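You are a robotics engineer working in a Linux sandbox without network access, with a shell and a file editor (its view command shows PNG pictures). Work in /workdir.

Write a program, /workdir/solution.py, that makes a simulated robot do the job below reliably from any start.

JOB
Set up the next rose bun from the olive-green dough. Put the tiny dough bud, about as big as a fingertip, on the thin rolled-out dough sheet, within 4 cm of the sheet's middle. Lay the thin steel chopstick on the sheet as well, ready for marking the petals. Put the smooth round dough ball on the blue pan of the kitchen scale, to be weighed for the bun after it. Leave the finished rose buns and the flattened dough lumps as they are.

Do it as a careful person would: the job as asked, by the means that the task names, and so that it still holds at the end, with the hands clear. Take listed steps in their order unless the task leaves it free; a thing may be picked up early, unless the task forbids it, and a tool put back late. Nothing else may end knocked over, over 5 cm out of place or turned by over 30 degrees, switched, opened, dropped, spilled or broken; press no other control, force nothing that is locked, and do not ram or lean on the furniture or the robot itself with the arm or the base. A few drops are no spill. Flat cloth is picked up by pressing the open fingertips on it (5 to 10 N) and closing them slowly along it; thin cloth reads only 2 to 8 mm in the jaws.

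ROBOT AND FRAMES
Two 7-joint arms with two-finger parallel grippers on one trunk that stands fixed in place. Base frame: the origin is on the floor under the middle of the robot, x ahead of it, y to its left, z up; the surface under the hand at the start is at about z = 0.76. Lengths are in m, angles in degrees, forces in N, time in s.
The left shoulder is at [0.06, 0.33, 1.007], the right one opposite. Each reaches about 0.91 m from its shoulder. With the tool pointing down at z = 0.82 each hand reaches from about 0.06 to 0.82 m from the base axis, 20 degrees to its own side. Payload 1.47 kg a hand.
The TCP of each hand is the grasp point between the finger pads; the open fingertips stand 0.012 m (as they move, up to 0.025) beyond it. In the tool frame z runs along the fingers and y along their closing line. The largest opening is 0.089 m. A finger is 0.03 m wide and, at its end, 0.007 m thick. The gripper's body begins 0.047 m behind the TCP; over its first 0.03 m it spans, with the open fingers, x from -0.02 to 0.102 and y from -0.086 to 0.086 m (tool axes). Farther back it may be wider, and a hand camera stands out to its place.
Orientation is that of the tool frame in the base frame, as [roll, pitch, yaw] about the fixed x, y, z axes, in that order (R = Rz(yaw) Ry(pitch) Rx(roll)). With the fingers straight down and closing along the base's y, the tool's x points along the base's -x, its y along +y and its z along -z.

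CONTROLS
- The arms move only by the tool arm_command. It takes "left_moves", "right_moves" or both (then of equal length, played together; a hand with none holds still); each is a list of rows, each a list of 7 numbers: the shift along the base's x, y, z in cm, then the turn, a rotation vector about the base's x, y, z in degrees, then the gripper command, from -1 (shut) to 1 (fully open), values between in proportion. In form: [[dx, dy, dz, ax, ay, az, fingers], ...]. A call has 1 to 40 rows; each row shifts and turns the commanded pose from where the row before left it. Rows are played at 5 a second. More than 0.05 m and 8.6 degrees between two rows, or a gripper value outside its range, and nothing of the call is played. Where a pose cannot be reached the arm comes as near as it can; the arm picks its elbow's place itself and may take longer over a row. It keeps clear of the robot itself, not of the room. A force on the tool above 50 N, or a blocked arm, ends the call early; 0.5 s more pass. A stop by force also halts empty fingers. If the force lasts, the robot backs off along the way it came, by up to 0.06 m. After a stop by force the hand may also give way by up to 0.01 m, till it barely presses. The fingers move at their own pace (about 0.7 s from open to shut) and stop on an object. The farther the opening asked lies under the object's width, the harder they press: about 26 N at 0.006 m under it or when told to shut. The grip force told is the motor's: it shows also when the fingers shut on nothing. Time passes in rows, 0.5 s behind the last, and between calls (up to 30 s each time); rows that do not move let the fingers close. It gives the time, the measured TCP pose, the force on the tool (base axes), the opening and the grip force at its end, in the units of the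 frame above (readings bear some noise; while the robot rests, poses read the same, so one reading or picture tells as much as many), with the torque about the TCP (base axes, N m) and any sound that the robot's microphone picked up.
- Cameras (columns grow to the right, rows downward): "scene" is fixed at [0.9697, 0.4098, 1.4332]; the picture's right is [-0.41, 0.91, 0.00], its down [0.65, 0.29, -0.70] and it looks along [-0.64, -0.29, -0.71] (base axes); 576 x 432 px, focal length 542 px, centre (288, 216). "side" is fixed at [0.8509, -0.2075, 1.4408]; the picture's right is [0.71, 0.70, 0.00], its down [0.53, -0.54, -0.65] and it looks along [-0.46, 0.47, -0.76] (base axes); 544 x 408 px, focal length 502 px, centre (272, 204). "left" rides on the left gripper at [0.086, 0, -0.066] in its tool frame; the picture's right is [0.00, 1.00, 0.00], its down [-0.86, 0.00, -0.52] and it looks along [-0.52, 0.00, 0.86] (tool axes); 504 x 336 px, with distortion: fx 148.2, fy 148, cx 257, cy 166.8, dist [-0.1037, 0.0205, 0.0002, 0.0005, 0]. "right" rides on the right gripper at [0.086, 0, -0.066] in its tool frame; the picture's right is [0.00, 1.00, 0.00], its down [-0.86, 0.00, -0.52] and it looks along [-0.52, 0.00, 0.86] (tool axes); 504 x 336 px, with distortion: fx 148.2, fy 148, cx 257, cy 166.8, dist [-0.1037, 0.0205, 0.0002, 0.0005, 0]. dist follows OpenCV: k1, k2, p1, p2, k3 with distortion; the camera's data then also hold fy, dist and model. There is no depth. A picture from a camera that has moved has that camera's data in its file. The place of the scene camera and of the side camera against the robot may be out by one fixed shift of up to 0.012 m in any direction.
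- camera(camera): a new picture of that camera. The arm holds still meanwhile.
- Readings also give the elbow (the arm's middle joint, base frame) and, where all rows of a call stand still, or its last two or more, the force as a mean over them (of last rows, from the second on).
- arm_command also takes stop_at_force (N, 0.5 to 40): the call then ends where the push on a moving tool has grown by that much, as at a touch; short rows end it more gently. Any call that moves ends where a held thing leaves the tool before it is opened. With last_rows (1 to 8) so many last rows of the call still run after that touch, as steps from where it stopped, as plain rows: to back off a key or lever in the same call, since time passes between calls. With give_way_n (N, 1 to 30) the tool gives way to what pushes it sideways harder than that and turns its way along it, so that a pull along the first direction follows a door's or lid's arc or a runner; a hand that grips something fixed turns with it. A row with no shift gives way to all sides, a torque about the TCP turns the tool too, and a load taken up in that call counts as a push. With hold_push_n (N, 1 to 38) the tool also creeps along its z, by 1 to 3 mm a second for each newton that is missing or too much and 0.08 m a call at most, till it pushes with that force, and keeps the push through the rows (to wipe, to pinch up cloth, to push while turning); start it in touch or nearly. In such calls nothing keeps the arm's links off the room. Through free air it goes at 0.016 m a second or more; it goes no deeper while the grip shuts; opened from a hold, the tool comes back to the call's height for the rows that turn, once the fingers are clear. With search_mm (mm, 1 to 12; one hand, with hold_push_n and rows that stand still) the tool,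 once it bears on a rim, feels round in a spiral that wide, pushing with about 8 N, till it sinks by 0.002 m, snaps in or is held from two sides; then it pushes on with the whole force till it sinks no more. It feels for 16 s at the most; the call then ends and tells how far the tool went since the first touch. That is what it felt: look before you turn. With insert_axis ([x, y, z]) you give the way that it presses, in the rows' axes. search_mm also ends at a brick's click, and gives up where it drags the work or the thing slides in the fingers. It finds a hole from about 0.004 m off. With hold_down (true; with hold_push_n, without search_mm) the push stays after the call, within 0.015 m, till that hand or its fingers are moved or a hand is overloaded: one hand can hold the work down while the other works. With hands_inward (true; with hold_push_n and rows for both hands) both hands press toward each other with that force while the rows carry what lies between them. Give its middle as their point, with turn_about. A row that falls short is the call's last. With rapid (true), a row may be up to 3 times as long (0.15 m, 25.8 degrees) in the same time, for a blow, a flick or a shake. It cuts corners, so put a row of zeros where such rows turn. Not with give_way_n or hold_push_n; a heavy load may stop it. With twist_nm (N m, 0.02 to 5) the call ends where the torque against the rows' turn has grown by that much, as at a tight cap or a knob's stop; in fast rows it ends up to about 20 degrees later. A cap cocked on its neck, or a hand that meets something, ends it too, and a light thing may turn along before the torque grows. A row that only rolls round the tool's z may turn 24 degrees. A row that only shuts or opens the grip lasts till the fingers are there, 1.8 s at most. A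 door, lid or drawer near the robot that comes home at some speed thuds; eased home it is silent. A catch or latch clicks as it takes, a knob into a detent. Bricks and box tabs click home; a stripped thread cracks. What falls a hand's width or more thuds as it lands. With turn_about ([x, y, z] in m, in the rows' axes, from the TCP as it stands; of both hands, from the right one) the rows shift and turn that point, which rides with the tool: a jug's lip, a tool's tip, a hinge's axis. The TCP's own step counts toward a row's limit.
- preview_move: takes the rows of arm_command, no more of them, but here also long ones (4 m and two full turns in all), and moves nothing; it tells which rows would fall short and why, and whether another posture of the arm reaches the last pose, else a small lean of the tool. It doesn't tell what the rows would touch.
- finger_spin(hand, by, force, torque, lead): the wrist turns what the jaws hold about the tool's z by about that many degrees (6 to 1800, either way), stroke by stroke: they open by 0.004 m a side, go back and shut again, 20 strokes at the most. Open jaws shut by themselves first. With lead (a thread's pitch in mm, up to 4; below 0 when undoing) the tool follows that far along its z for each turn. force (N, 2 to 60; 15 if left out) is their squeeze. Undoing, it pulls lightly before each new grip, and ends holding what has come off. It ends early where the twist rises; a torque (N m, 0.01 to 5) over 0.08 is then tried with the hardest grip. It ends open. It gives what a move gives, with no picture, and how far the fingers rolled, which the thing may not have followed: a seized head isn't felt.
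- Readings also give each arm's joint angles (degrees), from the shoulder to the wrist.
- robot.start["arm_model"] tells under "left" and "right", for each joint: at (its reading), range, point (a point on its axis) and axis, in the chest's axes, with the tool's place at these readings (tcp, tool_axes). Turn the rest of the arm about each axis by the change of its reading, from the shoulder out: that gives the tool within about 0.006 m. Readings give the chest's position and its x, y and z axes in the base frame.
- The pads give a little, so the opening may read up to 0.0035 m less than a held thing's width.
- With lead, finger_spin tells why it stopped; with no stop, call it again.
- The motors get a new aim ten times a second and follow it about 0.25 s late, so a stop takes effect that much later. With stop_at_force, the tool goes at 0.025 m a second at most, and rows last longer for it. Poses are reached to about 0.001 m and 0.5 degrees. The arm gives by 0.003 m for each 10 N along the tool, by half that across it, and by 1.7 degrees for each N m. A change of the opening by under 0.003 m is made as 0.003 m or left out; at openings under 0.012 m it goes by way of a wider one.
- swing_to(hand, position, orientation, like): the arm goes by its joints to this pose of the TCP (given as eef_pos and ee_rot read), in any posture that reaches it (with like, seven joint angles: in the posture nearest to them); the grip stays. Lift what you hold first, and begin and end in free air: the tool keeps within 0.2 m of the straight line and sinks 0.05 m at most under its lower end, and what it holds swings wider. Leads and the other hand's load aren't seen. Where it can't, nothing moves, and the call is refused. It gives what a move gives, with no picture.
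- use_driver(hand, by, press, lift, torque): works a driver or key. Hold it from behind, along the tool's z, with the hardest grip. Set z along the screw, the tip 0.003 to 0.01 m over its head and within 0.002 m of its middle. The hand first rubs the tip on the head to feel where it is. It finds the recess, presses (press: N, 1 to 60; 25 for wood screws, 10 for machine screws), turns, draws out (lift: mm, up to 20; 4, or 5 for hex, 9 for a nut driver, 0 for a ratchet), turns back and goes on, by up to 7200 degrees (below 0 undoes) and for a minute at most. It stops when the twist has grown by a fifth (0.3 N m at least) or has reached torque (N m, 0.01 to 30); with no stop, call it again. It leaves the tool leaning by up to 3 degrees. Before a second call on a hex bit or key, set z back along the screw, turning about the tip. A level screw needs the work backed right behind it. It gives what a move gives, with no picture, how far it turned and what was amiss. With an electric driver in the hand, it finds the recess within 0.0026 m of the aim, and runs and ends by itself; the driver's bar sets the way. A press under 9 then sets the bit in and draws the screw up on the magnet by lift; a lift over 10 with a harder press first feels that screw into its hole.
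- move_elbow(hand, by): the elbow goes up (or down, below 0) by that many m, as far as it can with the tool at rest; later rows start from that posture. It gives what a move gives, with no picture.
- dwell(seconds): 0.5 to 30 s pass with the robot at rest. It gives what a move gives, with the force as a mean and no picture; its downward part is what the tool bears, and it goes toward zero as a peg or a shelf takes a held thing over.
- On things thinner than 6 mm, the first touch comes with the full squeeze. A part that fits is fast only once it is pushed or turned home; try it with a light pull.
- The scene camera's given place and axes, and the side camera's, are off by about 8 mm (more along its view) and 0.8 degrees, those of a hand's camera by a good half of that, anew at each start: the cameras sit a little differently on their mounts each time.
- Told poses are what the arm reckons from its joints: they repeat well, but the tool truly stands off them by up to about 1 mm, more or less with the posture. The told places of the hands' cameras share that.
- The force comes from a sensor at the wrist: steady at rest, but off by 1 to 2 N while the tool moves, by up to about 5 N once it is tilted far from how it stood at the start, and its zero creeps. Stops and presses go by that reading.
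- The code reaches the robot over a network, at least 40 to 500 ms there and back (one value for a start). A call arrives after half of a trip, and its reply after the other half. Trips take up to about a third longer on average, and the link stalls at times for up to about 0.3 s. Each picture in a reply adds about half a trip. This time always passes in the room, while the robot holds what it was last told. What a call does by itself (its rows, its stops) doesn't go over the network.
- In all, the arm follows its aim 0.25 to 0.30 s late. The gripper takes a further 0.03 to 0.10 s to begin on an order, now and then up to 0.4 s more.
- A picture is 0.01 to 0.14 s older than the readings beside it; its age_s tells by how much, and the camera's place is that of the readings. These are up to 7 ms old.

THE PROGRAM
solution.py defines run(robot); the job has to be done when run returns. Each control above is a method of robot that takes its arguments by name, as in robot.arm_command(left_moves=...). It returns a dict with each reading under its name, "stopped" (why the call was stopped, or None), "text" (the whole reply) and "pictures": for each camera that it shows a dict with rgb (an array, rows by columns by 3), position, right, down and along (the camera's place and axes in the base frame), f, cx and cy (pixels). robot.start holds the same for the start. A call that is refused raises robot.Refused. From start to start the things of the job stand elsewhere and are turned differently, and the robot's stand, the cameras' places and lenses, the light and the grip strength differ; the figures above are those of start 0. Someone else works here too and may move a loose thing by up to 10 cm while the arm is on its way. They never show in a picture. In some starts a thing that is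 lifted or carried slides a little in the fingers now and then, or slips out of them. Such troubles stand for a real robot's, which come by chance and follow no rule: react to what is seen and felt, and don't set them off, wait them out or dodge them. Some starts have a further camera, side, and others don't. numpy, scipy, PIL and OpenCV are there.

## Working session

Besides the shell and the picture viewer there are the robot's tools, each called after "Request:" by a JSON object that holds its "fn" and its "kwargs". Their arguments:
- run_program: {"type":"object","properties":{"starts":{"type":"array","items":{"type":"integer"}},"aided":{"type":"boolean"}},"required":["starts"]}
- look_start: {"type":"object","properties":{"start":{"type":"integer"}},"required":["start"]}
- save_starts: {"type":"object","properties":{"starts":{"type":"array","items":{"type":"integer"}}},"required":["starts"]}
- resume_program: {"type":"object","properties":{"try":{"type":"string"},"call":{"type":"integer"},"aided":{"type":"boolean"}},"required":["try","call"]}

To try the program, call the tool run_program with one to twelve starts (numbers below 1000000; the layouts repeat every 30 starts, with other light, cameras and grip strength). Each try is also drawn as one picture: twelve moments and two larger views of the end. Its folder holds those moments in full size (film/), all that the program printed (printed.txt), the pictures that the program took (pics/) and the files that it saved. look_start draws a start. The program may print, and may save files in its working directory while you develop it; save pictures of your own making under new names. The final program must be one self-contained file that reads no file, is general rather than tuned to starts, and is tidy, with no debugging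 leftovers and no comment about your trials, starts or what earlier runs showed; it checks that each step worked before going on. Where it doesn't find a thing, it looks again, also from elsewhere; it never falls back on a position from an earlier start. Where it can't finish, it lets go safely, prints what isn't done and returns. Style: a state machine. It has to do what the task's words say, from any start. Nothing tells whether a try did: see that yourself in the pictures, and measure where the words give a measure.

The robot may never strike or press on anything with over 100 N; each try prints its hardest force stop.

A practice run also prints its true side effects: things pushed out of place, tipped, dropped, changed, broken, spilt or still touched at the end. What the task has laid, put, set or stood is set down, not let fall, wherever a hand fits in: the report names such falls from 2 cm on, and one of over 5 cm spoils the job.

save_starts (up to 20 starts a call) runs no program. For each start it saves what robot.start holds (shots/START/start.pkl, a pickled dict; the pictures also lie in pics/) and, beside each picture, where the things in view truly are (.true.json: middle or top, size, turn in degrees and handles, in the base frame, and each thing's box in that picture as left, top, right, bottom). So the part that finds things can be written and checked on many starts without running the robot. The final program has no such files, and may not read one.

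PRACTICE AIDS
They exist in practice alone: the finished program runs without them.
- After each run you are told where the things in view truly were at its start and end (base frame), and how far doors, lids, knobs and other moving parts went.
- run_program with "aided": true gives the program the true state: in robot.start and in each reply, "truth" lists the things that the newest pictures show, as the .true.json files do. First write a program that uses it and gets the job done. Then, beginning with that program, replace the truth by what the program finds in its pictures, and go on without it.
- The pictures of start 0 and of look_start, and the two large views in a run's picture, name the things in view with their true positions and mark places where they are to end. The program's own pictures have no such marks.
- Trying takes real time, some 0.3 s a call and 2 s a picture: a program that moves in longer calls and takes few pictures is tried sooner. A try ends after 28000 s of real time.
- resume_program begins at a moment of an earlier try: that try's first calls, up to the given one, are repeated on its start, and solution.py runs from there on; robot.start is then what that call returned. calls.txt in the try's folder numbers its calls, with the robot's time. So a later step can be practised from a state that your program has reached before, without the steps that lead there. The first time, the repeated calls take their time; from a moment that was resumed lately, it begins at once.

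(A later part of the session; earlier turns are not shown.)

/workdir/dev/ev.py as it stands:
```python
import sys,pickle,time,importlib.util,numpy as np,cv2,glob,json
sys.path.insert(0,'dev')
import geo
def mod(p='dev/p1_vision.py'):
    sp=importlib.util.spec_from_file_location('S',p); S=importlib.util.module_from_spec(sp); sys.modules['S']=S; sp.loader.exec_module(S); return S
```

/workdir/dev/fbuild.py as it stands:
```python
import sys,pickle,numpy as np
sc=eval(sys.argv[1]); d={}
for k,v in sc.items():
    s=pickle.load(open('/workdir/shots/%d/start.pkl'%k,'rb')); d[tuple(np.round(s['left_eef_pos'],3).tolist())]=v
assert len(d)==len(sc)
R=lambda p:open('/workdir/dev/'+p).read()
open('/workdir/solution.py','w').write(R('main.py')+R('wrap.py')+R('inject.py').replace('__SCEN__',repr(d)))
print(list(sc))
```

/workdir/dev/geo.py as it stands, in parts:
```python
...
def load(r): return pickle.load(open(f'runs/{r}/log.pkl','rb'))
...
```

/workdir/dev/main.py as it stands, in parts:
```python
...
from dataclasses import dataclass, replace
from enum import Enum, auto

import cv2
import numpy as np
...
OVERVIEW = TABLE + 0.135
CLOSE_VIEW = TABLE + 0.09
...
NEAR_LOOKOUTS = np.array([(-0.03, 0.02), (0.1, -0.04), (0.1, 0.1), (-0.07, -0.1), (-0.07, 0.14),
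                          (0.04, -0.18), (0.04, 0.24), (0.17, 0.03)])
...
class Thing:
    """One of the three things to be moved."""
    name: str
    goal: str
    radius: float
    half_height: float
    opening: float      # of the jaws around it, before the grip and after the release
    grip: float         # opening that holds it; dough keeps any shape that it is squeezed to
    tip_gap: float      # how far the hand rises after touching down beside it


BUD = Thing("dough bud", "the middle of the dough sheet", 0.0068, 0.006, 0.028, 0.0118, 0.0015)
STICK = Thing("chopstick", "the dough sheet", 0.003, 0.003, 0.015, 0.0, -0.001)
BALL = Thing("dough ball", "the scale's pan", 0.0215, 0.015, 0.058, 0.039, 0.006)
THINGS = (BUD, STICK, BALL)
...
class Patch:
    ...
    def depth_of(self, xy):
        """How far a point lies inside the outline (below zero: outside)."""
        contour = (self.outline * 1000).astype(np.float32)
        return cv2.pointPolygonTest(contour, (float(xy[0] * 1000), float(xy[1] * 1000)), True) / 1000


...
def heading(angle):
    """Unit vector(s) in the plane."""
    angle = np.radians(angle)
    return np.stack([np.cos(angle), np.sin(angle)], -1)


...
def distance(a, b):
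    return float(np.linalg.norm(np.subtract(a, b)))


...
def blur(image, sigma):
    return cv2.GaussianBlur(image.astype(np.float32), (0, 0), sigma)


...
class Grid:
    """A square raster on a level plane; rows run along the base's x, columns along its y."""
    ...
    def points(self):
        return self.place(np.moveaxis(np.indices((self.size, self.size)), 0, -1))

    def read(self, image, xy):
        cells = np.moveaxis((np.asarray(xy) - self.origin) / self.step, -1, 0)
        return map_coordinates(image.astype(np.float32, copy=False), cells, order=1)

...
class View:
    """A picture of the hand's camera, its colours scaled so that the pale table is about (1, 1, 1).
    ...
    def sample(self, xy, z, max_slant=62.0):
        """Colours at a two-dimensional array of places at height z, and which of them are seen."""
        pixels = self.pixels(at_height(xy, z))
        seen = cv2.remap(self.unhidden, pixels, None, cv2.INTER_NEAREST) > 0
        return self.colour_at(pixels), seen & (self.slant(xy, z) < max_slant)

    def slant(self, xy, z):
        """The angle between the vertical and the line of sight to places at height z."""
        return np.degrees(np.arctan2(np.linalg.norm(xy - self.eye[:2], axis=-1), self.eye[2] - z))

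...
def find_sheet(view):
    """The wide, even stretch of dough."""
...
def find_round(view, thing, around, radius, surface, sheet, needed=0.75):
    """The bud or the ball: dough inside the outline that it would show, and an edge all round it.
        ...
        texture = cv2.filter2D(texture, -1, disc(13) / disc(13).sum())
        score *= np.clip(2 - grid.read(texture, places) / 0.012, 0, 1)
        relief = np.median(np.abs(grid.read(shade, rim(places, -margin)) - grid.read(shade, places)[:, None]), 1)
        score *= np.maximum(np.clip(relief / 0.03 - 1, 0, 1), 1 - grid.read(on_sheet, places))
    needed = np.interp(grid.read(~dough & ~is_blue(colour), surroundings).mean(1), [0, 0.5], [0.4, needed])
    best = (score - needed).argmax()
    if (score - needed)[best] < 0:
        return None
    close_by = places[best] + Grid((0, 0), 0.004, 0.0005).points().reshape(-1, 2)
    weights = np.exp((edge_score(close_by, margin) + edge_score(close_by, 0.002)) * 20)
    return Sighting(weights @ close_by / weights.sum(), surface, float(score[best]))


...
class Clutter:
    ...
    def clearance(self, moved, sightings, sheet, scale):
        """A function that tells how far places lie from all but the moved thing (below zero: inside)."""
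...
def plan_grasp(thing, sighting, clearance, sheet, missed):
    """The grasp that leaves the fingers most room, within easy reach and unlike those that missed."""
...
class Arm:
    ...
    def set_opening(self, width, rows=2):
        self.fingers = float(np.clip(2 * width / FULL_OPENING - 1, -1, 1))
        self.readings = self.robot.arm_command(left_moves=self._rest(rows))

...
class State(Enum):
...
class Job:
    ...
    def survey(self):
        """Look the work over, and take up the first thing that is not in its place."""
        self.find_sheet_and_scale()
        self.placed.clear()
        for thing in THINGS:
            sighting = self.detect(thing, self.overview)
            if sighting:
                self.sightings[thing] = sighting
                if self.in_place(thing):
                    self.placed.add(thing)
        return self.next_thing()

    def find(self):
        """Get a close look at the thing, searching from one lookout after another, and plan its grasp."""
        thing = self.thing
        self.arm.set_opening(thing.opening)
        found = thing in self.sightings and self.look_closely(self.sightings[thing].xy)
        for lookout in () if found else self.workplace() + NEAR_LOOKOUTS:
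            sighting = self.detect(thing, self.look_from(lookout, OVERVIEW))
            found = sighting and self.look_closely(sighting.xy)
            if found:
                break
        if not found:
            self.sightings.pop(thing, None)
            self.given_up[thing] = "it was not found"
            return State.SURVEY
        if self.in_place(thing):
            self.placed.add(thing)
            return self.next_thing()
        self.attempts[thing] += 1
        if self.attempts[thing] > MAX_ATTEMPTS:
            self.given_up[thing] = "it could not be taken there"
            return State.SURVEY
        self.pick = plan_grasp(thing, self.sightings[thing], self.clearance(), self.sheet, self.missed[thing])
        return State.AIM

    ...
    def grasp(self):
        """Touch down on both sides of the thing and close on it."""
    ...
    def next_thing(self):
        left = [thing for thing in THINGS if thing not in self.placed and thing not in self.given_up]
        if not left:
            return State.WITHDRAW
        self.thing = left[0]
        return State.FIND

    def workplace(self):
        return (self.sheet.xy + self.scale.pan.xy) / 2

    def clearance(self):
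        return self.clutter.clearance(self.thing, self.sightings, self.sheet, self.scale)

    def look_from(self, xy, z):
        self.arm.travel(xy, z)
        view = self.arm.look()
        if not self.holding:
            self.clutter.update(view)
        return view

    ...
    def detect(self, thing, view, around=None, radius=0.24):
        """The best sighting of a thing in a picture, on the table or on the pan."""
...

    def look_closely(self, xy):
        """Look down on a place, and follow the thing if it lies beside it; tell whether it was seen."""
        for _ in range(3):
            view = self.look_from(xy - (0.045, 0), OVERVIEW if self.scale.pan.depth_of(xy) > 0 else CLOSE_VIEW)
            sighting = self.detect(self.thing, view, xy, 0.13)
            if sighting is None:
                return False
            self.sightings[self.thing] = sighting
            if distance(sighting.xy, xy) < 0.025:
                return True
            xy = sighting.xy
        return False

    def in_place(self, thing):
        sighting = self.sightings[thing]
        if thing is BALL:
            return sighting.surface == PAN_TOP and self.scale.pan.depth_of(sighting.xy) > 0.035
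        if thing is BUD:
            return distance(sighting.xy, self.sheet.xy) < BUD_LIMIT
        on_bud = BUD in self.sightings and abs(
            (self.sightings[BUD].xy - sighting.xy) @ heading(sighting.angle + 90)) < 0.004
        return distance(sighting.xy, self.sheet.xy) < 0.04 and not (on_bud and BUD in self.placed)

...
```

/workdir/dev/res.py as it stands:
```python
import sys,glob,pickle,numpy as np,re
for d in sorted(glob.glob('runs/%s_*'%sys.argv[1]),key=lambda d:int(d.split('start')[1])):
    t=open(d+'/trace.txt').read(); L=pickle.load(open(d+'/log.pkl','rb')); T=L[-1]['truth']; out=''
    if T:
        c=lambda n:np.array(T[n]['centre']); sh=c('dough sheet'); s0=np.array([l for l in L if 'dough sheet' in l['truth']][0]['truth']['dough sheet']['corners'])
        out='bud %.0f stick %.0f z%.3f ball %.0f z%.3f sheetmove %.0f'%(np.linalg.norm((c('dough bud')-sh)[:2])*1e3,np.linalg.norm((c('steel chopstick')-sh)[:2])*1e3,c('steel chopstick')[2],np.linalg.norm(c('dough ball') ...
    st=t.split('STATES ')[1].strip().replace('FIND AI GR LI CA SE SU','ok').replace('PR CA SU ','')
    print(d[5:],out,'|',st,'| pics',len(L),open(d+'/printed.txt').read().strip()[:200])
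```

View /workdir/dev/show.png

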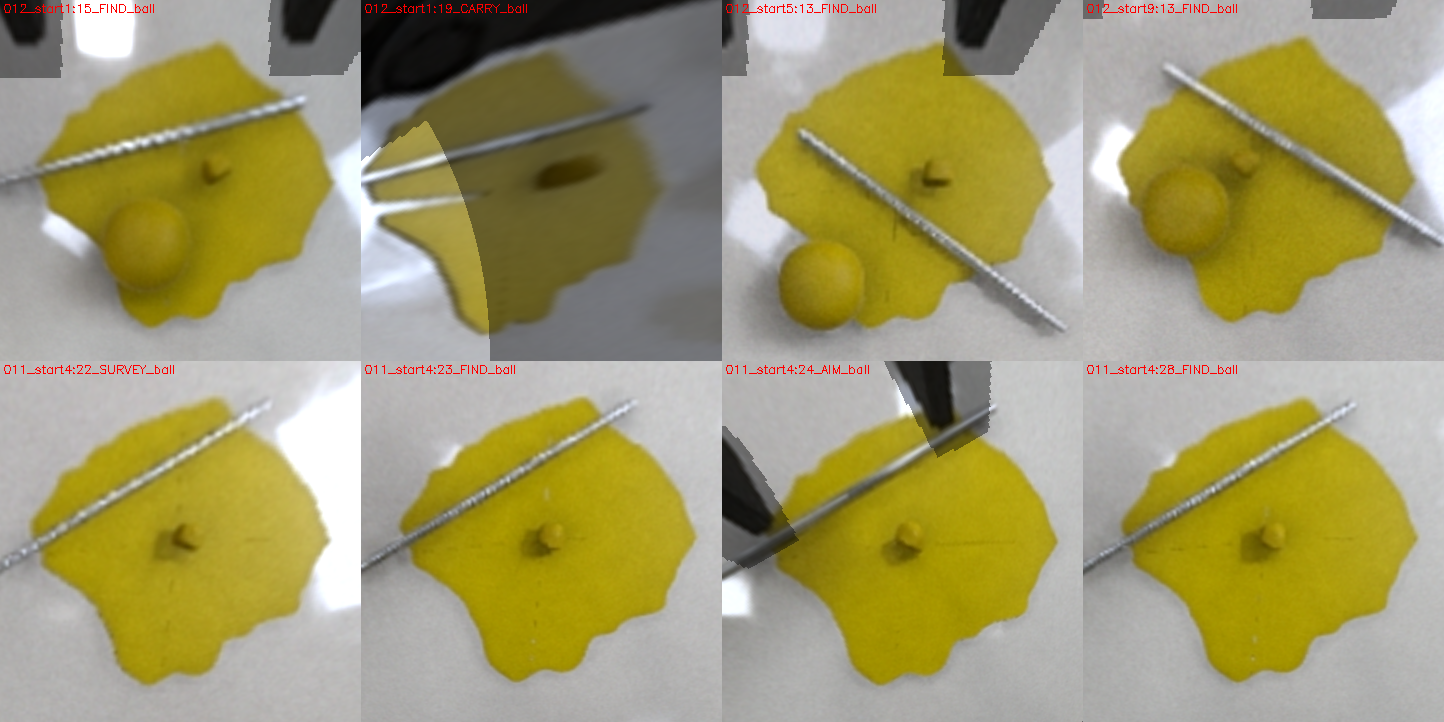

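```bash
cd /workdir && cat > dev/dome.py <<'E'
import sys; sys.path.insert(0,'dev')
from ev import *
S=mod('dev/main.py')
def dome(v,xy,z):
    g=S.Grid(xy,0.03,0.001); col,_=v.sample(g.points(),z); sh=np.log(S.blur(col,0.7)[...,1]+0.05)
    sp=S.heading(np.arange(0,360,15)); out=[]; R=lambda r:g.read(sh,xy+sp*r)
    for a,b in ((0.0165,0.008),(0.0165,0.011),(0.0185,0.011),(0.0135,0.007)):
        d=R(a)-R(b); out+= [np.median(np.abs(d)),np.percentile(np.abs(d),30)]
    out.append(np.median(np.minimum(np.abs(R(0.017)-R(0.012)),np.abs(R(0.012)-R(0.007)))))
    return out
P=[];PS=[];Nn=[]
for d in sorted(glob.glob('runs/00[78]*')+glob.glob('runs/01[12]*')):
    L=pickle.load(open(d+'/log.pkl','rb')); sheet=None
    for l in L:
        if l['cam']!='left' or l['holding'] or not any(k in l['tag'] for k in('PREP','SURV','FIND','AIM')): continue
        v=S.View(l['pic'],l['shift'],l['state']['left_opening']); T=l['truth']
        if 'SURV' in l['tag'] or 'PREP' in l['tag']: sheet=S.find_sheet(v) or sheet
        if 'PREP' in l['tag']: continue
        c=np.array(T['dough ball']['centre']); surf=S.PAN_TOP if c[2]>0.79 else S.TABLE
        if sheet.depth_of(c)>-0.01:
            if v.slant(c[:2],c[2])<45 and v.sample(c[:2]+0.025*S.heading(np.arange(0,360,30))[None],c[2])[1].all(): PS.append(dome(v,c[:2],c[2]))
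            continue
        s=S.find_round(v,S.BALL,c[:2],0.02,surf,sheet)
        if s: P.append(dome(v,s.xy,surf+0.015))
        s=S.find_round(v,S.BALL,sheet.xy,0.085,S.TABLE,sheet,needed=0.45)
        if s: Nn.append(dome(v,s.xy,S.TABLE+0.015)+[s.score])
np.set_printoptions(precision=3,suppress=True,linewidth=200)
print(len(P),len(PS),len(Nn));print(np.percentile(P,[0,5,50,100],axis=0)); print(np.percentile(PS,[0,5,50,100],axis=0)); print(np.percentile(Nn,[0,50,95,100],axis=0))
E
python dev/dome.py
```

```text
152 19 89
[[0.036 0.016 0.03  0.012 0.062 0.018 0.013 0.006 0.01 ]
 [0.06  0.023 0.044 0.016 0.073 0.03  0.034 0.019 0.018]
 [0.08  0.049 0.063 0.037 0.109 0.064 0.054 0.032 0.033]
 [0.159 0.118 0.116 0.085 0.192 0.163 0.125 0.089 0.084]]
[[0.056 0.03  0.037 0.02  0.046 0.025 0.038 0.025 0.014]
 [0.057 0.033 0.044 0.023 0.048 0.028 0.04  0.027 0.02 ]
 [0.088 0.047 0.064 0.032 0.098 0.04  0.057 0.033 0.029]
 [0.109 0.07  0.087 0.05  0.142 0.072 0.075 0.056 0.047]]
[[0.012 0.007 0.01  0.003 0.01  0.006 0.007 0.004 0.006 0.411]
 [0.035 0.016 0.026 0.015 0.04  0.021 0.024 0.012 0.012 0.519]
 [0.06  0.033 0.048 0.03  0.067 0.041 0.044 0.029 0.024 0.693]
 [0.071 0.046 0.064 0.038 0.085 0.049 0.052 0.035 0.042 0.741]]
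```

```bash
cd /workdir && python - <<'E'
s=open('dev/main.py').read()
s=s.replace('''    tip_gap: float      # how far the hand rises after touching down beside it
''','''    tip_gap: float      # how far the hand rises after touching down beside it
    clear_score: float  # a sighting that scores less may be a shadow or an edge
''')
s=s.replace("0.028, 0.0118, 0.0015)","0.028, 0.0118, 0.0015, 0.55)").replace("0.015, 0.0, -0.001)","0.015, 0.0, -0.001, 0.38)").replace("0.058, 0.039, 0.006)","0.058, 0.039, 0.006, 0.8)")
s=s.replace("close_by = places[best] + Grid((0, 0), 0.004, 0.0005).points().reshape(-1, 2)","close_by = Grid(places[best], 0.6 * thing.radius, 0.0005).points().reshape(-1, 2)")
a=s.index("    def find(self):"); b=s.index("        if self.in_place(thing):\n            self.placed.add(thing)\n            return self.next_thing()")
s=s[:a]+'''    def find(self):
        """Get a close look at the thing, and plan its grasp."""
        thing = self.thing
        self.arm.set_opening(thing.opening)
        sighting = self.search(self.sightings.pop(thing, None))
        if sighting is None:
            self.given_up[thing] = "it was not found"
            return State.SURVEY
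        self.sightings[thing] = sighting
'''+s[b:]
s=s.replace("self.pick = plan_grasp(thing, self.sightings[thing], self.clearance()","self.pick = plan_grasp(thing, sighting, self.clearance()")
a=s.index("    def look_closely(self, xy):"); b=s.index("    def in_place(self, thing):")
s=s[:a]+'''    def search(self, last_seen):
        """Look for the thing where it was last seen, then from one lookout after another.

        A faint sighting counts only when no lookout leads to a clear one.
        """
        from_lookouts = (self.detect(self.thing, self.look_from(xy, OVERVIEW))
                         for xy in self.workplace() + NEAR_LOOKOUTS)
        faint = []
        for hint in chain([last_seen], from_lookouts):
            if hint is None or any(distance(hint.xy, other.xy) < 0.02 for other in faint):
                continue
            sighting = self.look_closely(hint.xy)
            if sighting and sighting.score >= self.thing.clear_score:
                return sighting
            if sighting:
                faint.append(sighting)
        return max(faint, key=lambda sighting: sighting.score, default=None)

    def look_closely(self, xy):
        """Look down on a place, and follow the thing if it lies beside it."""
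        for _ in range(3):
            view = self.look_from(xy - (0.045, 0), OVERVIEW if self.scale.pan.depth_of(xy) > 0 else CLOSE_VIEW)
            sighting = self.detect(self.thing, view, xy, 0.13)
            if sighting is None or distance(sighting.xy, xy) < 0.025:
                return sighting
            xy = sighting.xy
        return None

'''+s[b:]
s=s.replace('''                if self.in_place(thing):
                    self.placed.add(thing)
        return self.next_thing()''','''                if sighting.score >= thing.clear_score and self.in_place(thing):
                    self.placed.add(thing)
        return self.next_thing()''')
s=s.replace("from enum import Enum, auto\n","from enum import Enum, auto\nfrom itertools import chain\n")
open('dev/main.py','w').write(s)
E
python dev/fbuild.py "{4:[('move','bud','AIM',(0.0,0.09)),('move','stick','AIM',(0.03,0.0,20)),('move','ball','GRASP',(0.04,-0.08))], 6:[('move','bud','GRASP',(0.095,-0.01)),('move','stick','GRASP',(0.06,-0.02,-25)),('push','ball','AIM',(0.0,-0.0001),0.2)][:2], 7:[('push','ball','AIM',(0.05,0.0),0.14),('slip','bud','CARRY',0.25)], 11:[('move','bud','AIM',(-0.02,0.095)),('move','ball','AIM',(0.085,-0.01)),('slip','stick','CARRY',0.85)], 13:[('move','bud','AIM',(-0.015,-0.02)),('slip','stick','CARRY',0.15),('slip','ball','CARRY',0.42)]}"; python -c "import solution"; rm -rf __pycache__
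```

```text
[4, 6, 7, 11, 13]
```

Request:
{"fn": "run_program", "kwargs": {"starts": [4,6,7,11,13], "aided": true}}

```text
start 4: the program ran to its end; ended at 331 s after 180 calls; force stops 0; side effects: none; picture: runs/013_start4/film.png
truly, at the start (base frame, m): dough bud middle [0.39, 0.08, 0.765]; dough sheet middle [0.481, 0.178, 0.761], its own corners [[0.432, 0.229, 0.761], [0.444, 0.119, 0.761], [0.549, 0.152, 0.761], [0.517, 0.241, 0.761]], 100% lying open; steel chopstick middle [0.618, -0.012, 0.763], turned 103.0 degrees; dough ball middle [0.59, 0.1, 0.774]; scale's pan top [0.497, -0.033, 0.795], turned -89.0 degrees; scale's ON key middle [0.409, -0.086, 0.781], slid to -0.0 (shut 0.0, open 0.002); scale's TARE key middle [0.407, -0.061, 0.781], slid to -0.0 (shut 0.0, open 0.002); kitchen scale middle [0.47, -0.037, 0.777], turned -90.0 degrees; fresh rose bun middle [0.465, 0.352, 0.77]; paper liner middle [0.461, 0.356, 0.76], its own corners [[0.432, 0.385, 0.76], [0.432, 0.327, 0.76], [0.49, 0.328, 0.76], [0.491, 0.386, 0.76]], 100% lying open; fresh rose bun middle [0.54, 0.348, 0.771]; fresh rose bun middle [0.445, 0.424, 0.771]; paper liner middle [0.543, 0.347, 0.76], its own corners [[0.513, 0.376, 0.76], [0.515, 0.318, 0.76], [0.572, 0.318, 0.761], [0.571, 0.375, 0.76]], 100% lying open; paper liner middle [0.448, 0.422, 0.76], its own corners [[0.418, 0.452, 0.76], [0.419, 0.394, 0.76], [0.477, 0.393, 0.76], [0.476, 0.451, 0.76]], 100% lying open; fresh rose bun middle [0.526, 0.422, 0.771]; fresh rose bun middle [0.601, 0.349, 0.772]
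truly, at the end (base frame, m): dough bud middle [0.477, 0.175, 0.769]; dough sheet middle [0.481, 0.178, 0.761], its own corners [[0.432, 0.229, 0.761], [0.444, 0.119, 0.761], [0.549, 0.152, 0.761], [0.517, 0.241, 0.761]], 100% lying open; steel chopstick middle [0.493, 0.208, 0.765], turned 152.0 degrees; dough ball middle [0.497, -0.032, 0.809]; scale's pan top [0.497, -0.033, 0.795], turned -89.0 degrees; kitchen scale middle [0.47, -0.037, 0.777], turned -90.0 degrees; scale's TARE key middle [0.407, -0.061, 0.781], slid to -0.0 (shut 0.0, open 0.002); scale's ON key middle [0.409, -0.086, 0.781], slid to -0.0 (shut 0.0, open 0.002); fresh rose bun middle [0.623, 0.187, 0.772]; paper liner middle [0.623, 0.19, 0.76], its own corners [[0.593, 0.22, 0.76], [0.594, 0.161, 0.76], [0.652, 0.161, 0.76], [0.652, 0.219, 0.76]], 100% lying open; fresh rose bun middle [0.635, 0.273, 0.773]; fresh rose bun middle [0.465, 0.352, 0.77]; paper liner middle [0.631, 0.271, 0.76], its own corners [[0.601, 0.301, 0.76], [0.602, 0.242, 0.76], [0.66, 0.242, 0.76], [0.659, 0.3, 0.76]], 100% lying open; fresh rose bun middle [0.54, 0.348, 0.771]; paper liner middle [0.461, 0.356, 0.76], its own corners [[0.432, 0.385, 0.76], [0.432, 0.327, 0.76], [0.49, 0.328, 0.76], [0.491, 0.386, 0.76]], 100% lying open; dough piece middle [0.729, 0.117, 0.768]
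truly, parts that move: scale's ON key slides from 0 (shut) to 2 (open) mm: -0 at the start, -0 to -0 on the way, -0 at the end; scale's TARE key slides from 0 (shut) to 2 (open) mm: -0 at the start, -0 to -0 on the way, -0 at the end
faults [('move', 'bud', 'AIM', (0.0, 0.09)), ('move', 'stick', 'AIM', (0.03, 0.0, 20)), ('move', 'ball', 'GRASP', (0.04, -0.08))]

start 6: the program ran to its end; ended at 340 s after 180 calls; force stops 0; side effects: none; picture: runs/013_start6/film.png
truly, at the start (base frame, m): dough bud middle [0.34, 0.08, 0.765]; dough sheet middle [0.431, 0.178, 0.761], its own corners [[0.382, 0.229, 0.761], [0.394, 0.119, 0.761], [0.499, 0.152, 0.761], [0.467, 0.241, 0.761]], 100% lying open; steel chopstick middle [0.55, -0.029, 0.763], turned -93.0 degrees; dough ball middle [0.54, 0.1, 0.774]; scale's pan top [0.447, -0.033, 0.795], turned -89.0 degrees; scale's TARE key middle [0.357, -0.061, 0.781], slid to -0.0 (shut 0.0, open 0.002); scale's ON key middle [0.359, -0.086, 0.781], slid to -0.0 (shut 0.0, open 0.002); kitchen scale middle [0.42, -0.037, 0.777], turned -90.0 degrees; fresh rose bun middle [0.415, 0.352, 0.77]; paper liner middle [0.411, 0.356, 0.76], its own corners [[0.382, 0.385, 0.76], [0.382, 0.327, 0.76], [0.44, 0.328, 0.76], [0.441, 0.386, 0.76]], 100% lying open; fresh rose bun middle [0.49, 0.348, 0.771]; paper liner middle [0.493, 0.347, 0.76], its own corners [[0.463, 0.376, 0.76], [0.465, 0.318, 0.76], [0.522, 0.318, 0.761], [0.521, 0.375, 0.76]], 100% lying open; fresh rose bun middle [0.395, 0.424, 0.771]; fresh rose bun middle [0.551, 0.349, 0.772]; fresh rose bun middle [0.573, 0.187, 0.772]; fresh rose bun middle [0.585, 0.273, 0.773]
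truly, at the end (base frame, m): dough bud middle [0.428, 0.179, 0.769]; dough sheet middle [0.431, 0.178, 0.761], its own corners [[0.382, 0.229, 0.761], [0.394, 0.119, 0.761], [0.499, 0.152, 0.761], [0.467, 0.241, 0.761]], 100% lying open; steel chopstick middle [0.418, 0.2, 0.765], turned -164.0 degrees; dough ball middle [0.445, -0.035, 0.809]; scale's pan top [0.447, -0.033, 0.795], turned -89.0 degrees; kitchen scale middle [0.42, -0.037, 0.777], turned -90.0 degrees; scale's TARE key middle [0.357, -0.061, 0.781], slid to -0.0 (shut 0.0, open 0.002); scale's ON key middle [0.359, -0.086, 0.781], slid to -0.0 (shut 0.0, open 0.002); fresh rose bun middle [0.573, 0.187, 0.772]; paper liner middle [0.573, 0.19, 0.76], its own corners [[0.543, 0.22, 0.76], [0.544, 0.161, 0.76], [0.602, 0.161, 0.76], [0.602, 0.219, 0.76]], 100% lying open; fresh rose bun middle [0.585, 0.273, 0.773]; fresh rose bun middle [0.415, 0.352, 0.77]; paper liner middle [0.581, 0.271, 0.76], its own corners [[0.551, 0.301, 0.76], [0.552, 0.242, 0.76], [0.61, 0.242, 0.76], [0.609, 0.3, 0.76]], 100% lying open; fresh rose bun middle [0.49, 0.348, 0.771]; paper liner middle [0.411, 0.356, 0.76], its own corners [[0.382, 0.385, 0.76], [0.382, 0.327, 0.76], [0.44, 0.328, 0.76], [0.441, 0.386, 0.76]], 100% lying open; dough piece middle [0.679, 0.117, 0.768]
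truly, parts that move: scale's TARE key slides from 0 (shut) to 2 (open) mm: -0 at the start, -0 to -0 on the way, -0 at the end; scale's ON key slides from 0 (shut) to 2 (open) mm: -0 at the start, -0 to -0 on the way, -0 at the end
faults [('move', 'bud', 'GRASP', (0.095, -0.01)), ('move', 'stick', 'GRASP', (0.06, -0.02, -25))]

start 7: the program ran to its end; ended at 261 s after 144 calls; force stops 1, the hardest at 50 N; side effects: none; picture: runs/013_start7/film.png
truly, at the start (base frame, m): dough bud middle [0.39, 0.08, 0.765]; dough sheet middle [0.481, 0.178, 0.761], its own corners [[0.432, 0.229, 0.761], [0.444, 0.119, 0.761], [0.549, 0.152, 0.761], [0.517, 0.241, 0.761]], 100% lying open; steel chopstick middle [0.571, 0.211, 0.763], turned -88.0 degrees; dough ball middle [0.59, 0.1, 0.774]; scale's pan top [0.497, -0.033, 0.795], turned -89.0 degrees; kitchen scale middle [0.47, -0.037, 0.777], turned -90.0 degrees; fresh rose bun middle [0.445, 0.424, 0.771]; scale's TARE key middle [0.407, -0.061, 0.781], slid to -0.0 (shut 0.0, open 0.002); fresh rose bun middle [0.526, 0.422, 0.771]; fresh rose bun middle [0.465, 0.352, 0.77]; scale's ON key middle [0.409, -0.086, 0.781], slid to -0.0 (shut 0.0, open 0.002); fresh rose bun middle [0.54, 0.348, 0.771]; paper liner middle [0.448, 0.422, 0.76], its own corners [[0.418, 0.452, 0.76], [0.419, 0.394, 0.76], [0.477, 0.393, 0.76], [0.476, 0.451, 0.76]], 100% lying open; paper liner middle [0.525, 0.418, 0.76], its own corners [[0.497, 0.447, 0.76], [0.495, 0.388, 0.76], [0.554, 0.389, 0.76], [0.554, 0.447, 0.76]], 100% lying open; paper liner middle [0.461, 0.356, 0.76], its own corners [[0.432, 0.385, 0.76], [0.432, 0.327, 0.76], [0.49, 0.328, 0.76], [0.491, 0.386, 0.76]], 100% lying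 open; paper liner middle [0.543, 0.347, 0.76], its own corners [[0.513, 0.376, 0.76], [0.515, 0.318, 0.76], [0.572, 0.318, 0.761], [0.571, 0.375, 0.76]], 100% lying open
truly, at the end (base frame, m): dough bud middle [0.473, 0.174, 0.767]; dough sheet middle [0.481, 0.178, 0.761], its own corners [[0.432, 0.229, 0.761], [0.444, 0.119, 0.761], [0.549, 0.152, 0.761], [0.517, 0.241, 0.761]], 100% lying open; steel chopstick middle [0.502, 0.189, 0.765], turned -73.0 degrees; dough ball middle [0.541, -0.032, 0.809]; scale's pan top [0.54, -0.033, 0.795], turned -89.0 degrees; kitchen scale middle [0.514, -0.037, 0.777], turned -90.0 degrees; scale's TARE key middle [0.45, -0.06, 0.781], slid to -0.0 (shut 0.0, open 0.002); scale's ON key middle [0.452, -0.085, 0.781], slid to -0.0 (shut 0.0, open 0.002); fresh rose bun middle [0.624, 0.187, 0.772]; paper liner middle [0.624, 0.19, 0.76], its own corners [[0.594, 0.22, 0.76], [0.594, 0.161, 0.76], [0.652, 0.161, 0.76], [0.653, 0.218, 0.76]], 100% lying open; fresh rose bun middle [0.635, 0.273, 0.773]; paper liner middle [0.631, 0.271, 0.76], its own corners [[0.601, 0.301, 0.76], [0.602, 0.242, 0.76], [0.66, 0.242, 0.76], [0.659, 0.3, 0.76]], 100% lying open; dough piece middle [0.729, 0.117, 0.768]; fresh rose bun middle [0.465, 0.352, 0.77]; fresh rose bun middle [0.54, 0.348, 0.771]; dough piece middle [0.721, 0.18, 0.766]
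truly, parts that move: scale's TARE key slides from 0 (shut) to 2 (open) mm: -0 at the start, -0 to -0 on the way, -0 at the end; scale's ON key slides from 0 (shut) to 2 (open) mm: -0 at the start, -0 to -0 on the way, -0 at the end
faults [('push', 'ball', 'AIM', (0.05, 0.0), 0.14), ('slip', 'bud', 'CARRY', 0.25)]

start 11: the program ran to its end; ended at 272 s after 148 calls; force stops 0; side effects: steel chopstick was let fall 3 cm into its place; picture: runs/013_start11/film.png
truly, at the start (base frame, m): dough bud middle [0.39, 0.08, 0.765]; dough sheet middle [0.481, 0.178, 0.761], its own corners [[0.432, 0.229, 0.761], [0.444, 0.119, 0.761], [0.549, 0.152, 0.761], [0.517, 0.241, 0.761]], 100% lying open; steel chopstick middle [0.651, 0.059, 0.763], turned 94.0 degrees; dough ball middle [0.59, 0.1, 0.774]; scale's pan top [0.497, -0.033, 0.795], turned -89.0 degrees; kitchen scale middle [0.47, -0.037, 0.777], turned -90.0 degrees; scale's TARE key middle [0.407, -0.061, 0.781], slid to -0.0 (shut 0.0, open 0.002); scale's ON key middle [0.409, -0.086, 0.781], slid to -0.0 (shut 0.0, open 0.002); fresh rose bun middle [0.465, 0.352, 0.77]; paper liner middle [0.461, 0.356, 0.76], its own corners [[0.432, 0.385, 0.76], [0.432, 0.327, 0.76], [0.49, 0.328, 0.76], [0.491, 0.386, 0.76]], 100% lying open; fresh rose bun middle [0.445, 0.424, 0.771]; fresh rose bun middle [0.54, 0.348, 0.771]; paper liner middle [0.448, 0.422, 0.76], its own corners [[0.418, 0.452, 0.76], [0.419, 0.394, 0.76], [0.477, 0.393, 0.76], [0.476, 0.451, 0.76]], 100% lying open; paper liner middle [0.543, 0.347, 0.76], its own corners [[0.513, 0.376, 0.76], [0.515, 0.318, 0.76], [0.572, 0.318, 0.761], [0.571, 0.375, 0.76]], 100% lying open; fresh rose bun middle [0.526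, 0.422, 0.771]; paper liner middle [0.525, 0.418, 0.76], its own corners [[0.497, 0.447, 0.76], [0.495, 0.388, 0.76], [0.554, 0.389, 0.76], [0.554, 0.447, 0.76]], 100% lying open
truly, at the end (base frame, m): dough bud middle [0.472, 0.18, 0.769]; dough sheet middle [0.481, 0.178, 0.761], its own corners [[0.432, 0.229, 0.761], [0.444, 0.119, 0.761], [0.549, 0.152, 0.761], [0.517, 0.241, 0.761]], 100% lying open; steel chopstick middle [0.463, 0.182, 0.765], turned 75.0 degrees; dough ball middle [0.499, -0.035, 0.809]; scale's pan top [0.497, -0.033, 0.795], turned -89.0 degrees; kitchen scale middle [0.47, -0.037, 0.777], turned -90.0 degrees; scale's TARE key middle [0.407, -0.061, 0.781], slid to -0.0 (shut 0.0, open 0.002); scale's ON key middle [0.409, -0.086, 0.781], slid to -0.0 (shut 0.0, open 0.002); fresh rose bun middle [0.623, 0.187, 0.772]; paper liner middle [0.623, 0.19, 0.76], its own corners [[0.593, 0.22, 0.76], [0.594, 0.161, 0.76], [0.652, 0.161, 0.76], [0.652, 0.219, 0.76]], 100% lying open; fresh rose bun middle [0.635, 0.273, 0.773]; paper liner middle [0.631, 0.271, 0.76], its own corners [[0.601, 0.301, 0.76], [0.602, 0.242, 0.76], [0.66, 0.242, 0.76], [0.659, 0.3, 0.76]], 100% lying open; fresh rose bun middle [0.465, 0.352, 0.77]; fresh rose bun middle [0.54, 0.348, 0.771]; paper liner middle [0.461, 0.356, 0.76], its own corners [[0.432, 0.385, 0.76], [0.432, 0.327, 0.76], [0.49, 0.328, 0.76], [0.491, 0.386, 0.76]], 100% lying open; dough piece middle [0.729, 0.117, 0.768]
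truly, parts that move: scale's TARE key slides from 0 (shut) to 2 (open) mm: -0 at the start, -0 to -0 on the way, -0 at the end; scale's ON key slides from 0 (shut) to 2 (open) mm: -0 at the start, -0 to -0 on the way, -0 at the end
faults [('move', 'bud', 'AIM', (-0.02, 0.095)), ('move', 'ball', 'AIM', (0.085, -0.01)), ('slip', 'stick', 'CARRY', 0.85)]

start 13: the program ran to its end; ended at 342 s after 179 calls; force stops 0; side effects: none; picture: runs/013_start13/film.png
truly, at the start (base frame, m): dough bud middle [0.34, 0.08, 0.765]; dough sheet middle [0.431, 0.178, 0.761], its own corners [[0.382, 0.229, 0.761], [0.394, 0.119, 0.761], [0.499, 0.152, 0.761], [0.467, 0.241, 0.761]], 100% lying open; steel chopstick middle [0.585, 0.013, 0.763], turned 94.0 degrees; dough ball middle [0.54, 0.1, 0.774]; scale's pan top [0.447, -0.033, 0.795], turned -89.0 degrees; kitchen scale middle [0.42, -0.037, 0.777], turned -90.0 degrees; dough crumb middle [0.577, -0.114, 0.762], turned -90.0 degrees; scale's ON key middle [0.359, -0.086, 0.781], slid to -0.0 (shut 0.0, open 0.002); scale's TARE key middle [0.357, -0.061, 0.781], slid to -0.0 (shut 0.0, open 0.002); fresh rose bun middle [0.415, 0.352, 0.77]; fresh rose bun middle [0.49, 0.348, 0.771]; paper liner middle [0.411, 0.356, 0.76], its own corners [[0.382, 0.385, 0.76], [0.382, 0.327, 0.76], [0.44, 0.328, 0.76], [0.441, 0.386, 0.76]], 100% lying open; paper liner middle [0.493, 0.347, 0.76], its own corners [[0.463, 0.376, 0.76], [0.465, 0.318, 0.76], [0.522, 0.318, 0.761], [0.521, 0.375, 0.76]], 100% lying open; fresh rose bun middle [0.551, 0.349, 0.772]; fresh rose bun middle [0.476, 0.422, 0.771]; fresh rose bun middle [0.585, 0.273, 0.773]
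truly, at the end (base frame, m): dough bud middle [0.429, 0.18, 0.768]; dough sheet middle [0.431, 0.178, 0.761], its own corners [[0.382, 0.229, 0.761], [0.394, 0.119, 0.761], [0.499, 0.152, 0.761], [0.467, 0.241, 0.761]], 100% lying open; steel chopstick middle [0.406, 0.197, 0.765], turned 95.0 degrees; dough ball middle [0.446, -0.032, 0.809]; scale's pan top [0.443, -0.032, 0.795], turned -87.0 degrees; kitchen scale middle [0.416, -0.037, 0.777], turned -89.0 degrees; scale's TARE key middle [0.354, -0.063, 0.781], slid to -0.0 (shut 0.0, open 0.002); scale's ON key middle [0.356, -0.088, 0.781], slid to -0.0 (shut 0.0, open 0.002); fresh rose bun middle [0.573, 0.187, 0.772]; paper liner middle [0.573, 0.19, 0.76], its own corners [[0.543, 0.22, 0.76], [0.544, 0.161, 0.76], [0.602, 0.161, 0.76], [0.602, 0.219, 0.76]], 100% lying open; fresh rose bun middle [0.585, 0.273, 0.773]; fresh rose bun middle [0.415, 0.352, 0.77]; paper liner middle [0.581, 0.271, 0.76], its own corners [[0.551, 0.301, 0.76], [0.552, 0.242, 0.76], [0.61, 0.242, 0.76], [0.609, 0.3, 0.76]], 100% lying open; fresh rose bun middle [0.49, 0.348, 0.771]; paper liner middle [0.411, 0.356, 0.76], its own corners [[0.382, 0.385, 0.76], [0.382, 0.327, 0.76], [0.44, 0.328, 0.76], [0.441, 0.386, 0.76]], 100% lying open; dough piece middle [0.679, 0.117, 0.768]
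truly, parts that move: scale's ON key slides from 0 (shut) to 2 (open) mm: -0 at the start, -0 to -0 on the way, -0 at the end; scale's TARE key slides from 0 (shut) to 2 (open) mm: -0 at the start, -0 to -0 on the way, -0 at the end
faults [('move', 'bud', 'AIM', (-0.015, -0.02)), ('slip', 'stick', 'CARRY', 0.15), ('slip', 'ball', 'CARRY', 0.42)]
```

```bash
cd /workdir && python dev/res.py 013 | cut -c1-260; grep -n -B3 -A3 "50 N\|force on the tool above\|exceeded" runs/013_start7/trace.txt | cut -c1-230 | head -20; awk '/FAULT END/{c++} c>=1' runs/013_start7/trace.txt | grep -v "^    rows" | cut -c1-140 | head -50
```

```text
013_start4 bud 5 stick 32 z0.765 ball 1 z0.809 sheetmove 0 | FIND AI ok FIND AI ok FIND AI GR LI LET_GO:ball SU ok WI | pics 30 faults [('move', 'bud', 'AIM', (0.0, 0.09)), ('move', 'stick', 'AIM', (0.03, 0.0, 20)), ('move', 'ball', 'GRASP', (0.04, -0.08))]
013_start6 bud 3 stick 26 z0.765 ball 3 z0.809 sheetmove 0 | FIND AI GR LI LET_GO:bud SU ok FIND AI GR LI LET_GO:chopstick SU ok ok WI | pics 39 faults [('move', 'bud', 'GRASP', (0.095, -0.01)), ('move', 'stick', 'GRASP', (0.06, -0.02, -25))]
013_start7 bud 9 stick 24 z0.765 ball 1 z0.809 sheetmove 0 | ok ok ok ok ok WI | pics 31 faults [('push', 'ball', 'AIM', (0.05, 0.0), 0.14), ('slip', 'bud', 'CARRY', 0.25)]
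013_start11 bud 9 stick 18 z0.765 ball 3 z0.809 sheetmove 0 | FIND AI ok FIND AI GR LI CA LET_GO:chopstick SU FIND AI ok WI | pics 29 faults [('move', 'bud', 'AIM', (-0.02, 0.095)), ('move', 'ball', 'AIM', (0.085, -0.01)), ('slip', 'stick', 'CARRY', 0.85)]
013_start13 bud 3 stick 31 z0.765 ball 3 z0.809 sheetmove 0 | FIND AI ok FIND AI GR LI CA LET_GO:chopstick SU ok FIND AI GR LI CA LET_GO:ball SU ok WI | pics 41 faults [('move', 'bud', 'AIM', (-0.015, -0.02)), ('slip', 'stick', 'CARRY', 0.15), ('slip', 'ball',
189-    rows 4 [-0.0, 0.1, -3.0, 0.0, -0.1, -0.1] w0.0000 | t 161.2 [0.3572, -0.0329, 0.8449] [-179.9, 0.1, 0.1] F [0.2, -0.1, 0.0] w 0.0 g 22.8 j7 55  
190-    rows 8 [0.0, 0.0, -5.2, 0.0, -0.0, -0.0] w0.0000 | t 163.7 [0.3573, -0.0337, 0.8042] [-179.9, -0.7, 0.1] F [-7.6, 9.6, 25.6] w 0.0 g 22.0 j7 58  
191-      TRUTH scale's pan [0.497, -0.033, 0.795] -> [0.527, -0.034, 0.795] -88.0
192:    rows 13 [4.9, 0.1, -1.1, -0.0, 0.0, 0.0] w0.0000 | t 166.2 [0.383, -0.0388, 0.8028] [179.8, -0.6, -0.7] F [-0.1, -0.7, -0.6] w 0.0 g 22.8 j7 55 stopped in row 10 (left hand): the force on the tool passed its limit at 50 N 
193-      TRUTH scale's pan [0.527, -0.034, 0.795] -> [0.54, -0.033, 0.795] -89.0
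194:    rows 3 [1.4, 0.6, -1.0, -0.0, 0.0, -0.0] w0.0000 | t 167.6 [0.3972, -0.0338, 0.7941] [179.7, -0.5, -0.6] F [-0.7, -0.5, 0.1] w 0.0 g 23.0 j7 54  ['stops so far: 1, the hardest at 50 N']
195:    rows 14 [0.0, 0.0, 11.1, -0.0, -0.0, 0.0] w0.0000 | t 171.2 [0.3975, -0.0334, 0.9041] [179.7, -0.5, -0.6] F [0.1, 0.0, -0.2] w 0.0 g 22.4 j7 50  ['stops so far: 1, the hardest at 50 N']
196:    rows 9 [14.5, 13.4, 0.1, 0.3, 0.5, 0.8] w0.0580 | t 173.8 [0.5432, 0.1, 0.9048] [179.9, 0.2, 0.5] F [0.0, -0.1, 0.0] w 0.058 g 0.0 j7 28  ['stops so far: 1, the hardest at 50 N']
197:    rows 4 [-0.0, 0.0, -3.0, -0.0, -0.0, -0.0] w0.0580 | t 175.5 [0.5429, 0.1006, 0.8749] [179.9, 0.2, 0.5] F [-0.2, 0.1, -0.2] w 0.058 g 0.1 j7 29  ['stops so far: 1, the hardest at 50 N']
198-   FAULT END
199-AIM dough ball
200:    rows 4 [4.6, -0.1, 0.0, 0.1, -0.2, -0.5] w0.0580 | t 177.4 [0.5885, 0.1, 0.875] [-179.8, -0.2, -0.1] F [0.3, -0.2, 0.0] w 0.058 g 0.1 j7 27  ['stops so far: 1, the hardest at 50 N']
201:    rows 4 [0.0, -0.0, -3.5, -0.2, 0.2, 0.1] w0.0580 | t 179.1 [0.5887, 0.1, 0.8398] [179.8, 0.1, -0.1] F [0.0, 0.3, 0.1] w 0.058 g 0.1 j7 27  ['stops so far: 1, the hardest at 50 N']
202-    pic 19_AIM_ball
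203-      find_round dough ball -> xy [0.5883, 0.0997] z0.760 s0.91 a0.0
204-GRASP dough ball
205:    rows 3 [-0.0, -0.0, -1.0, 0.2, -0.1, 0.1] w0.0580 | t 180.9 [0.5877, 0.0999, 0.8302] [179.8, 0.1, -0.1] F [-0.2, -0.1, -0.1] w 0.058 g 0.1 j7 27  ['stops so far: 1, the hardest at 50 N']
206:    rows 12 [0.1, -0.0, -3.8, 0.0, 0.0, 0.0] w0.0580 | t 184.1 [0.589, 0.0999, 0.7922] [179.8, 0.1, -0.1] F [-0.2, 0.3, 0.0] w 0.058 g 0.0 j7 28  ['stops so far: 1, the hardest at 50 N']
207-    rows 11 [-0.1, -0.0, -1.6, 0.0, 0.0, 0.0] w0.0580 | t 186.4 [0.589, 0.0998, 0.7815] [179.9, 0.1, -0.1] F [0.0, -0.1, 0.4] w 0.058 g 0.3 j7 28 stopped in row 8 (left hand): the force on the tool changed by as much as was as
208:    rows 3 [0.0, 0.0, 0.6, 0.0, -0.0, 0.0] w0.0580 | t 187.8 [0.5891, 0.0998, 0.7877] [-179.8, 0.2, -0.1] F [0.2, 0.2, -0.1] w 0.058 g 0.1 j7 28  ['stops so far: 1, the hardest at 50 N']
   FAULT END
AIM dough ball
    pic 19_AIM_ball
      find_round dough ball -> xy [0.5883, 0.0997] z0.760 s0.91 a0.0
GRASP dough ball
LIFT dough ball
      TRUTH dough ball [0.59, 0.1, 0.774] -> [0.59, 0.1, 0.788] None
    pic 20_LIFT_ball
      dough_in_jaws dough ball -> True
CARRY dough ball
      plan_release dough ball -> xy [0.4949, -0.0336] yaw0.0 off0.000
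      way_is_free dough ball -> False
      TRUTH dough ball [0.59, 0.1, 0.788] -> [0.589, 0.1, 0.816] None
      TRUTH dough ball [0.589, 0.1, 0.816] -> [0.496, -0.034, 0.817] None
    pic 21_CARRY_ball
      dough_in_jaws dough ball -> True
      stands_over dough ball -> True
SET_DOWN dough ball
      TRUTH dough ball [0.496, -0.034, 0.817] -> [0.496, -0.034, 0.809] None
SURVEY dough ball
    pic 22_SURVEY_ball
      find_sheet -> [0.4765, 0.1804]
      find_scale -> None
    pic 23_SURVEY_ball
      find_scale -> None
    pic 24_SURVEY_ball
      find_scale -> [0.5392, -0.0324]
      find_round dough bud -> xy [0.4693, 0.1766] z0.760 s0.58 a0.0
      find_round dough bud -> None
      find_stick -> xy [0.4984, 0.1916] z0.760 s0.74 a107.3
      find_stick -> None
      find_round dough ball -> None
      find_round dough ball -> xy [0.4956, -0.0348] z0.795 s0.90 a0.0
FIND dough ball
    pic 25_FIND_ball
      find_round dough ball -> xy [0.4841, -0.0338] z0.760 s0.73 a0.0
      find_round dough ball -> xy [0.4946, -0.0343] z0.795 s0.90 a0.0
      plan_grasp dough ball -> xy [0.4946, -0.0343] yaw0.0 off0.000
AIM dough ball
    pic 26_AIM_ball
      find_round dough ball -> xy [0.4943, -0.0347] z0.795 s0.90 a0.0
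GRASP dough ball
LIFT dough ball
      TRUTH dough ball [0.496, -0.034, 0.809] -> [0.496, -0.034, 0.825] None
    pic 27_LIFT_ball
      dough_in_jaws dough ball -> True
CARRY dough ball
      plan_release dough ball -> xy [0.5392, -0.0324] yaw0.0 off0.000
      way_is_free dough ball -> False
      TRUTH dough ball [0.496, -0.034, 0.825] -> [0.541, -0.032, 0.818] None
```

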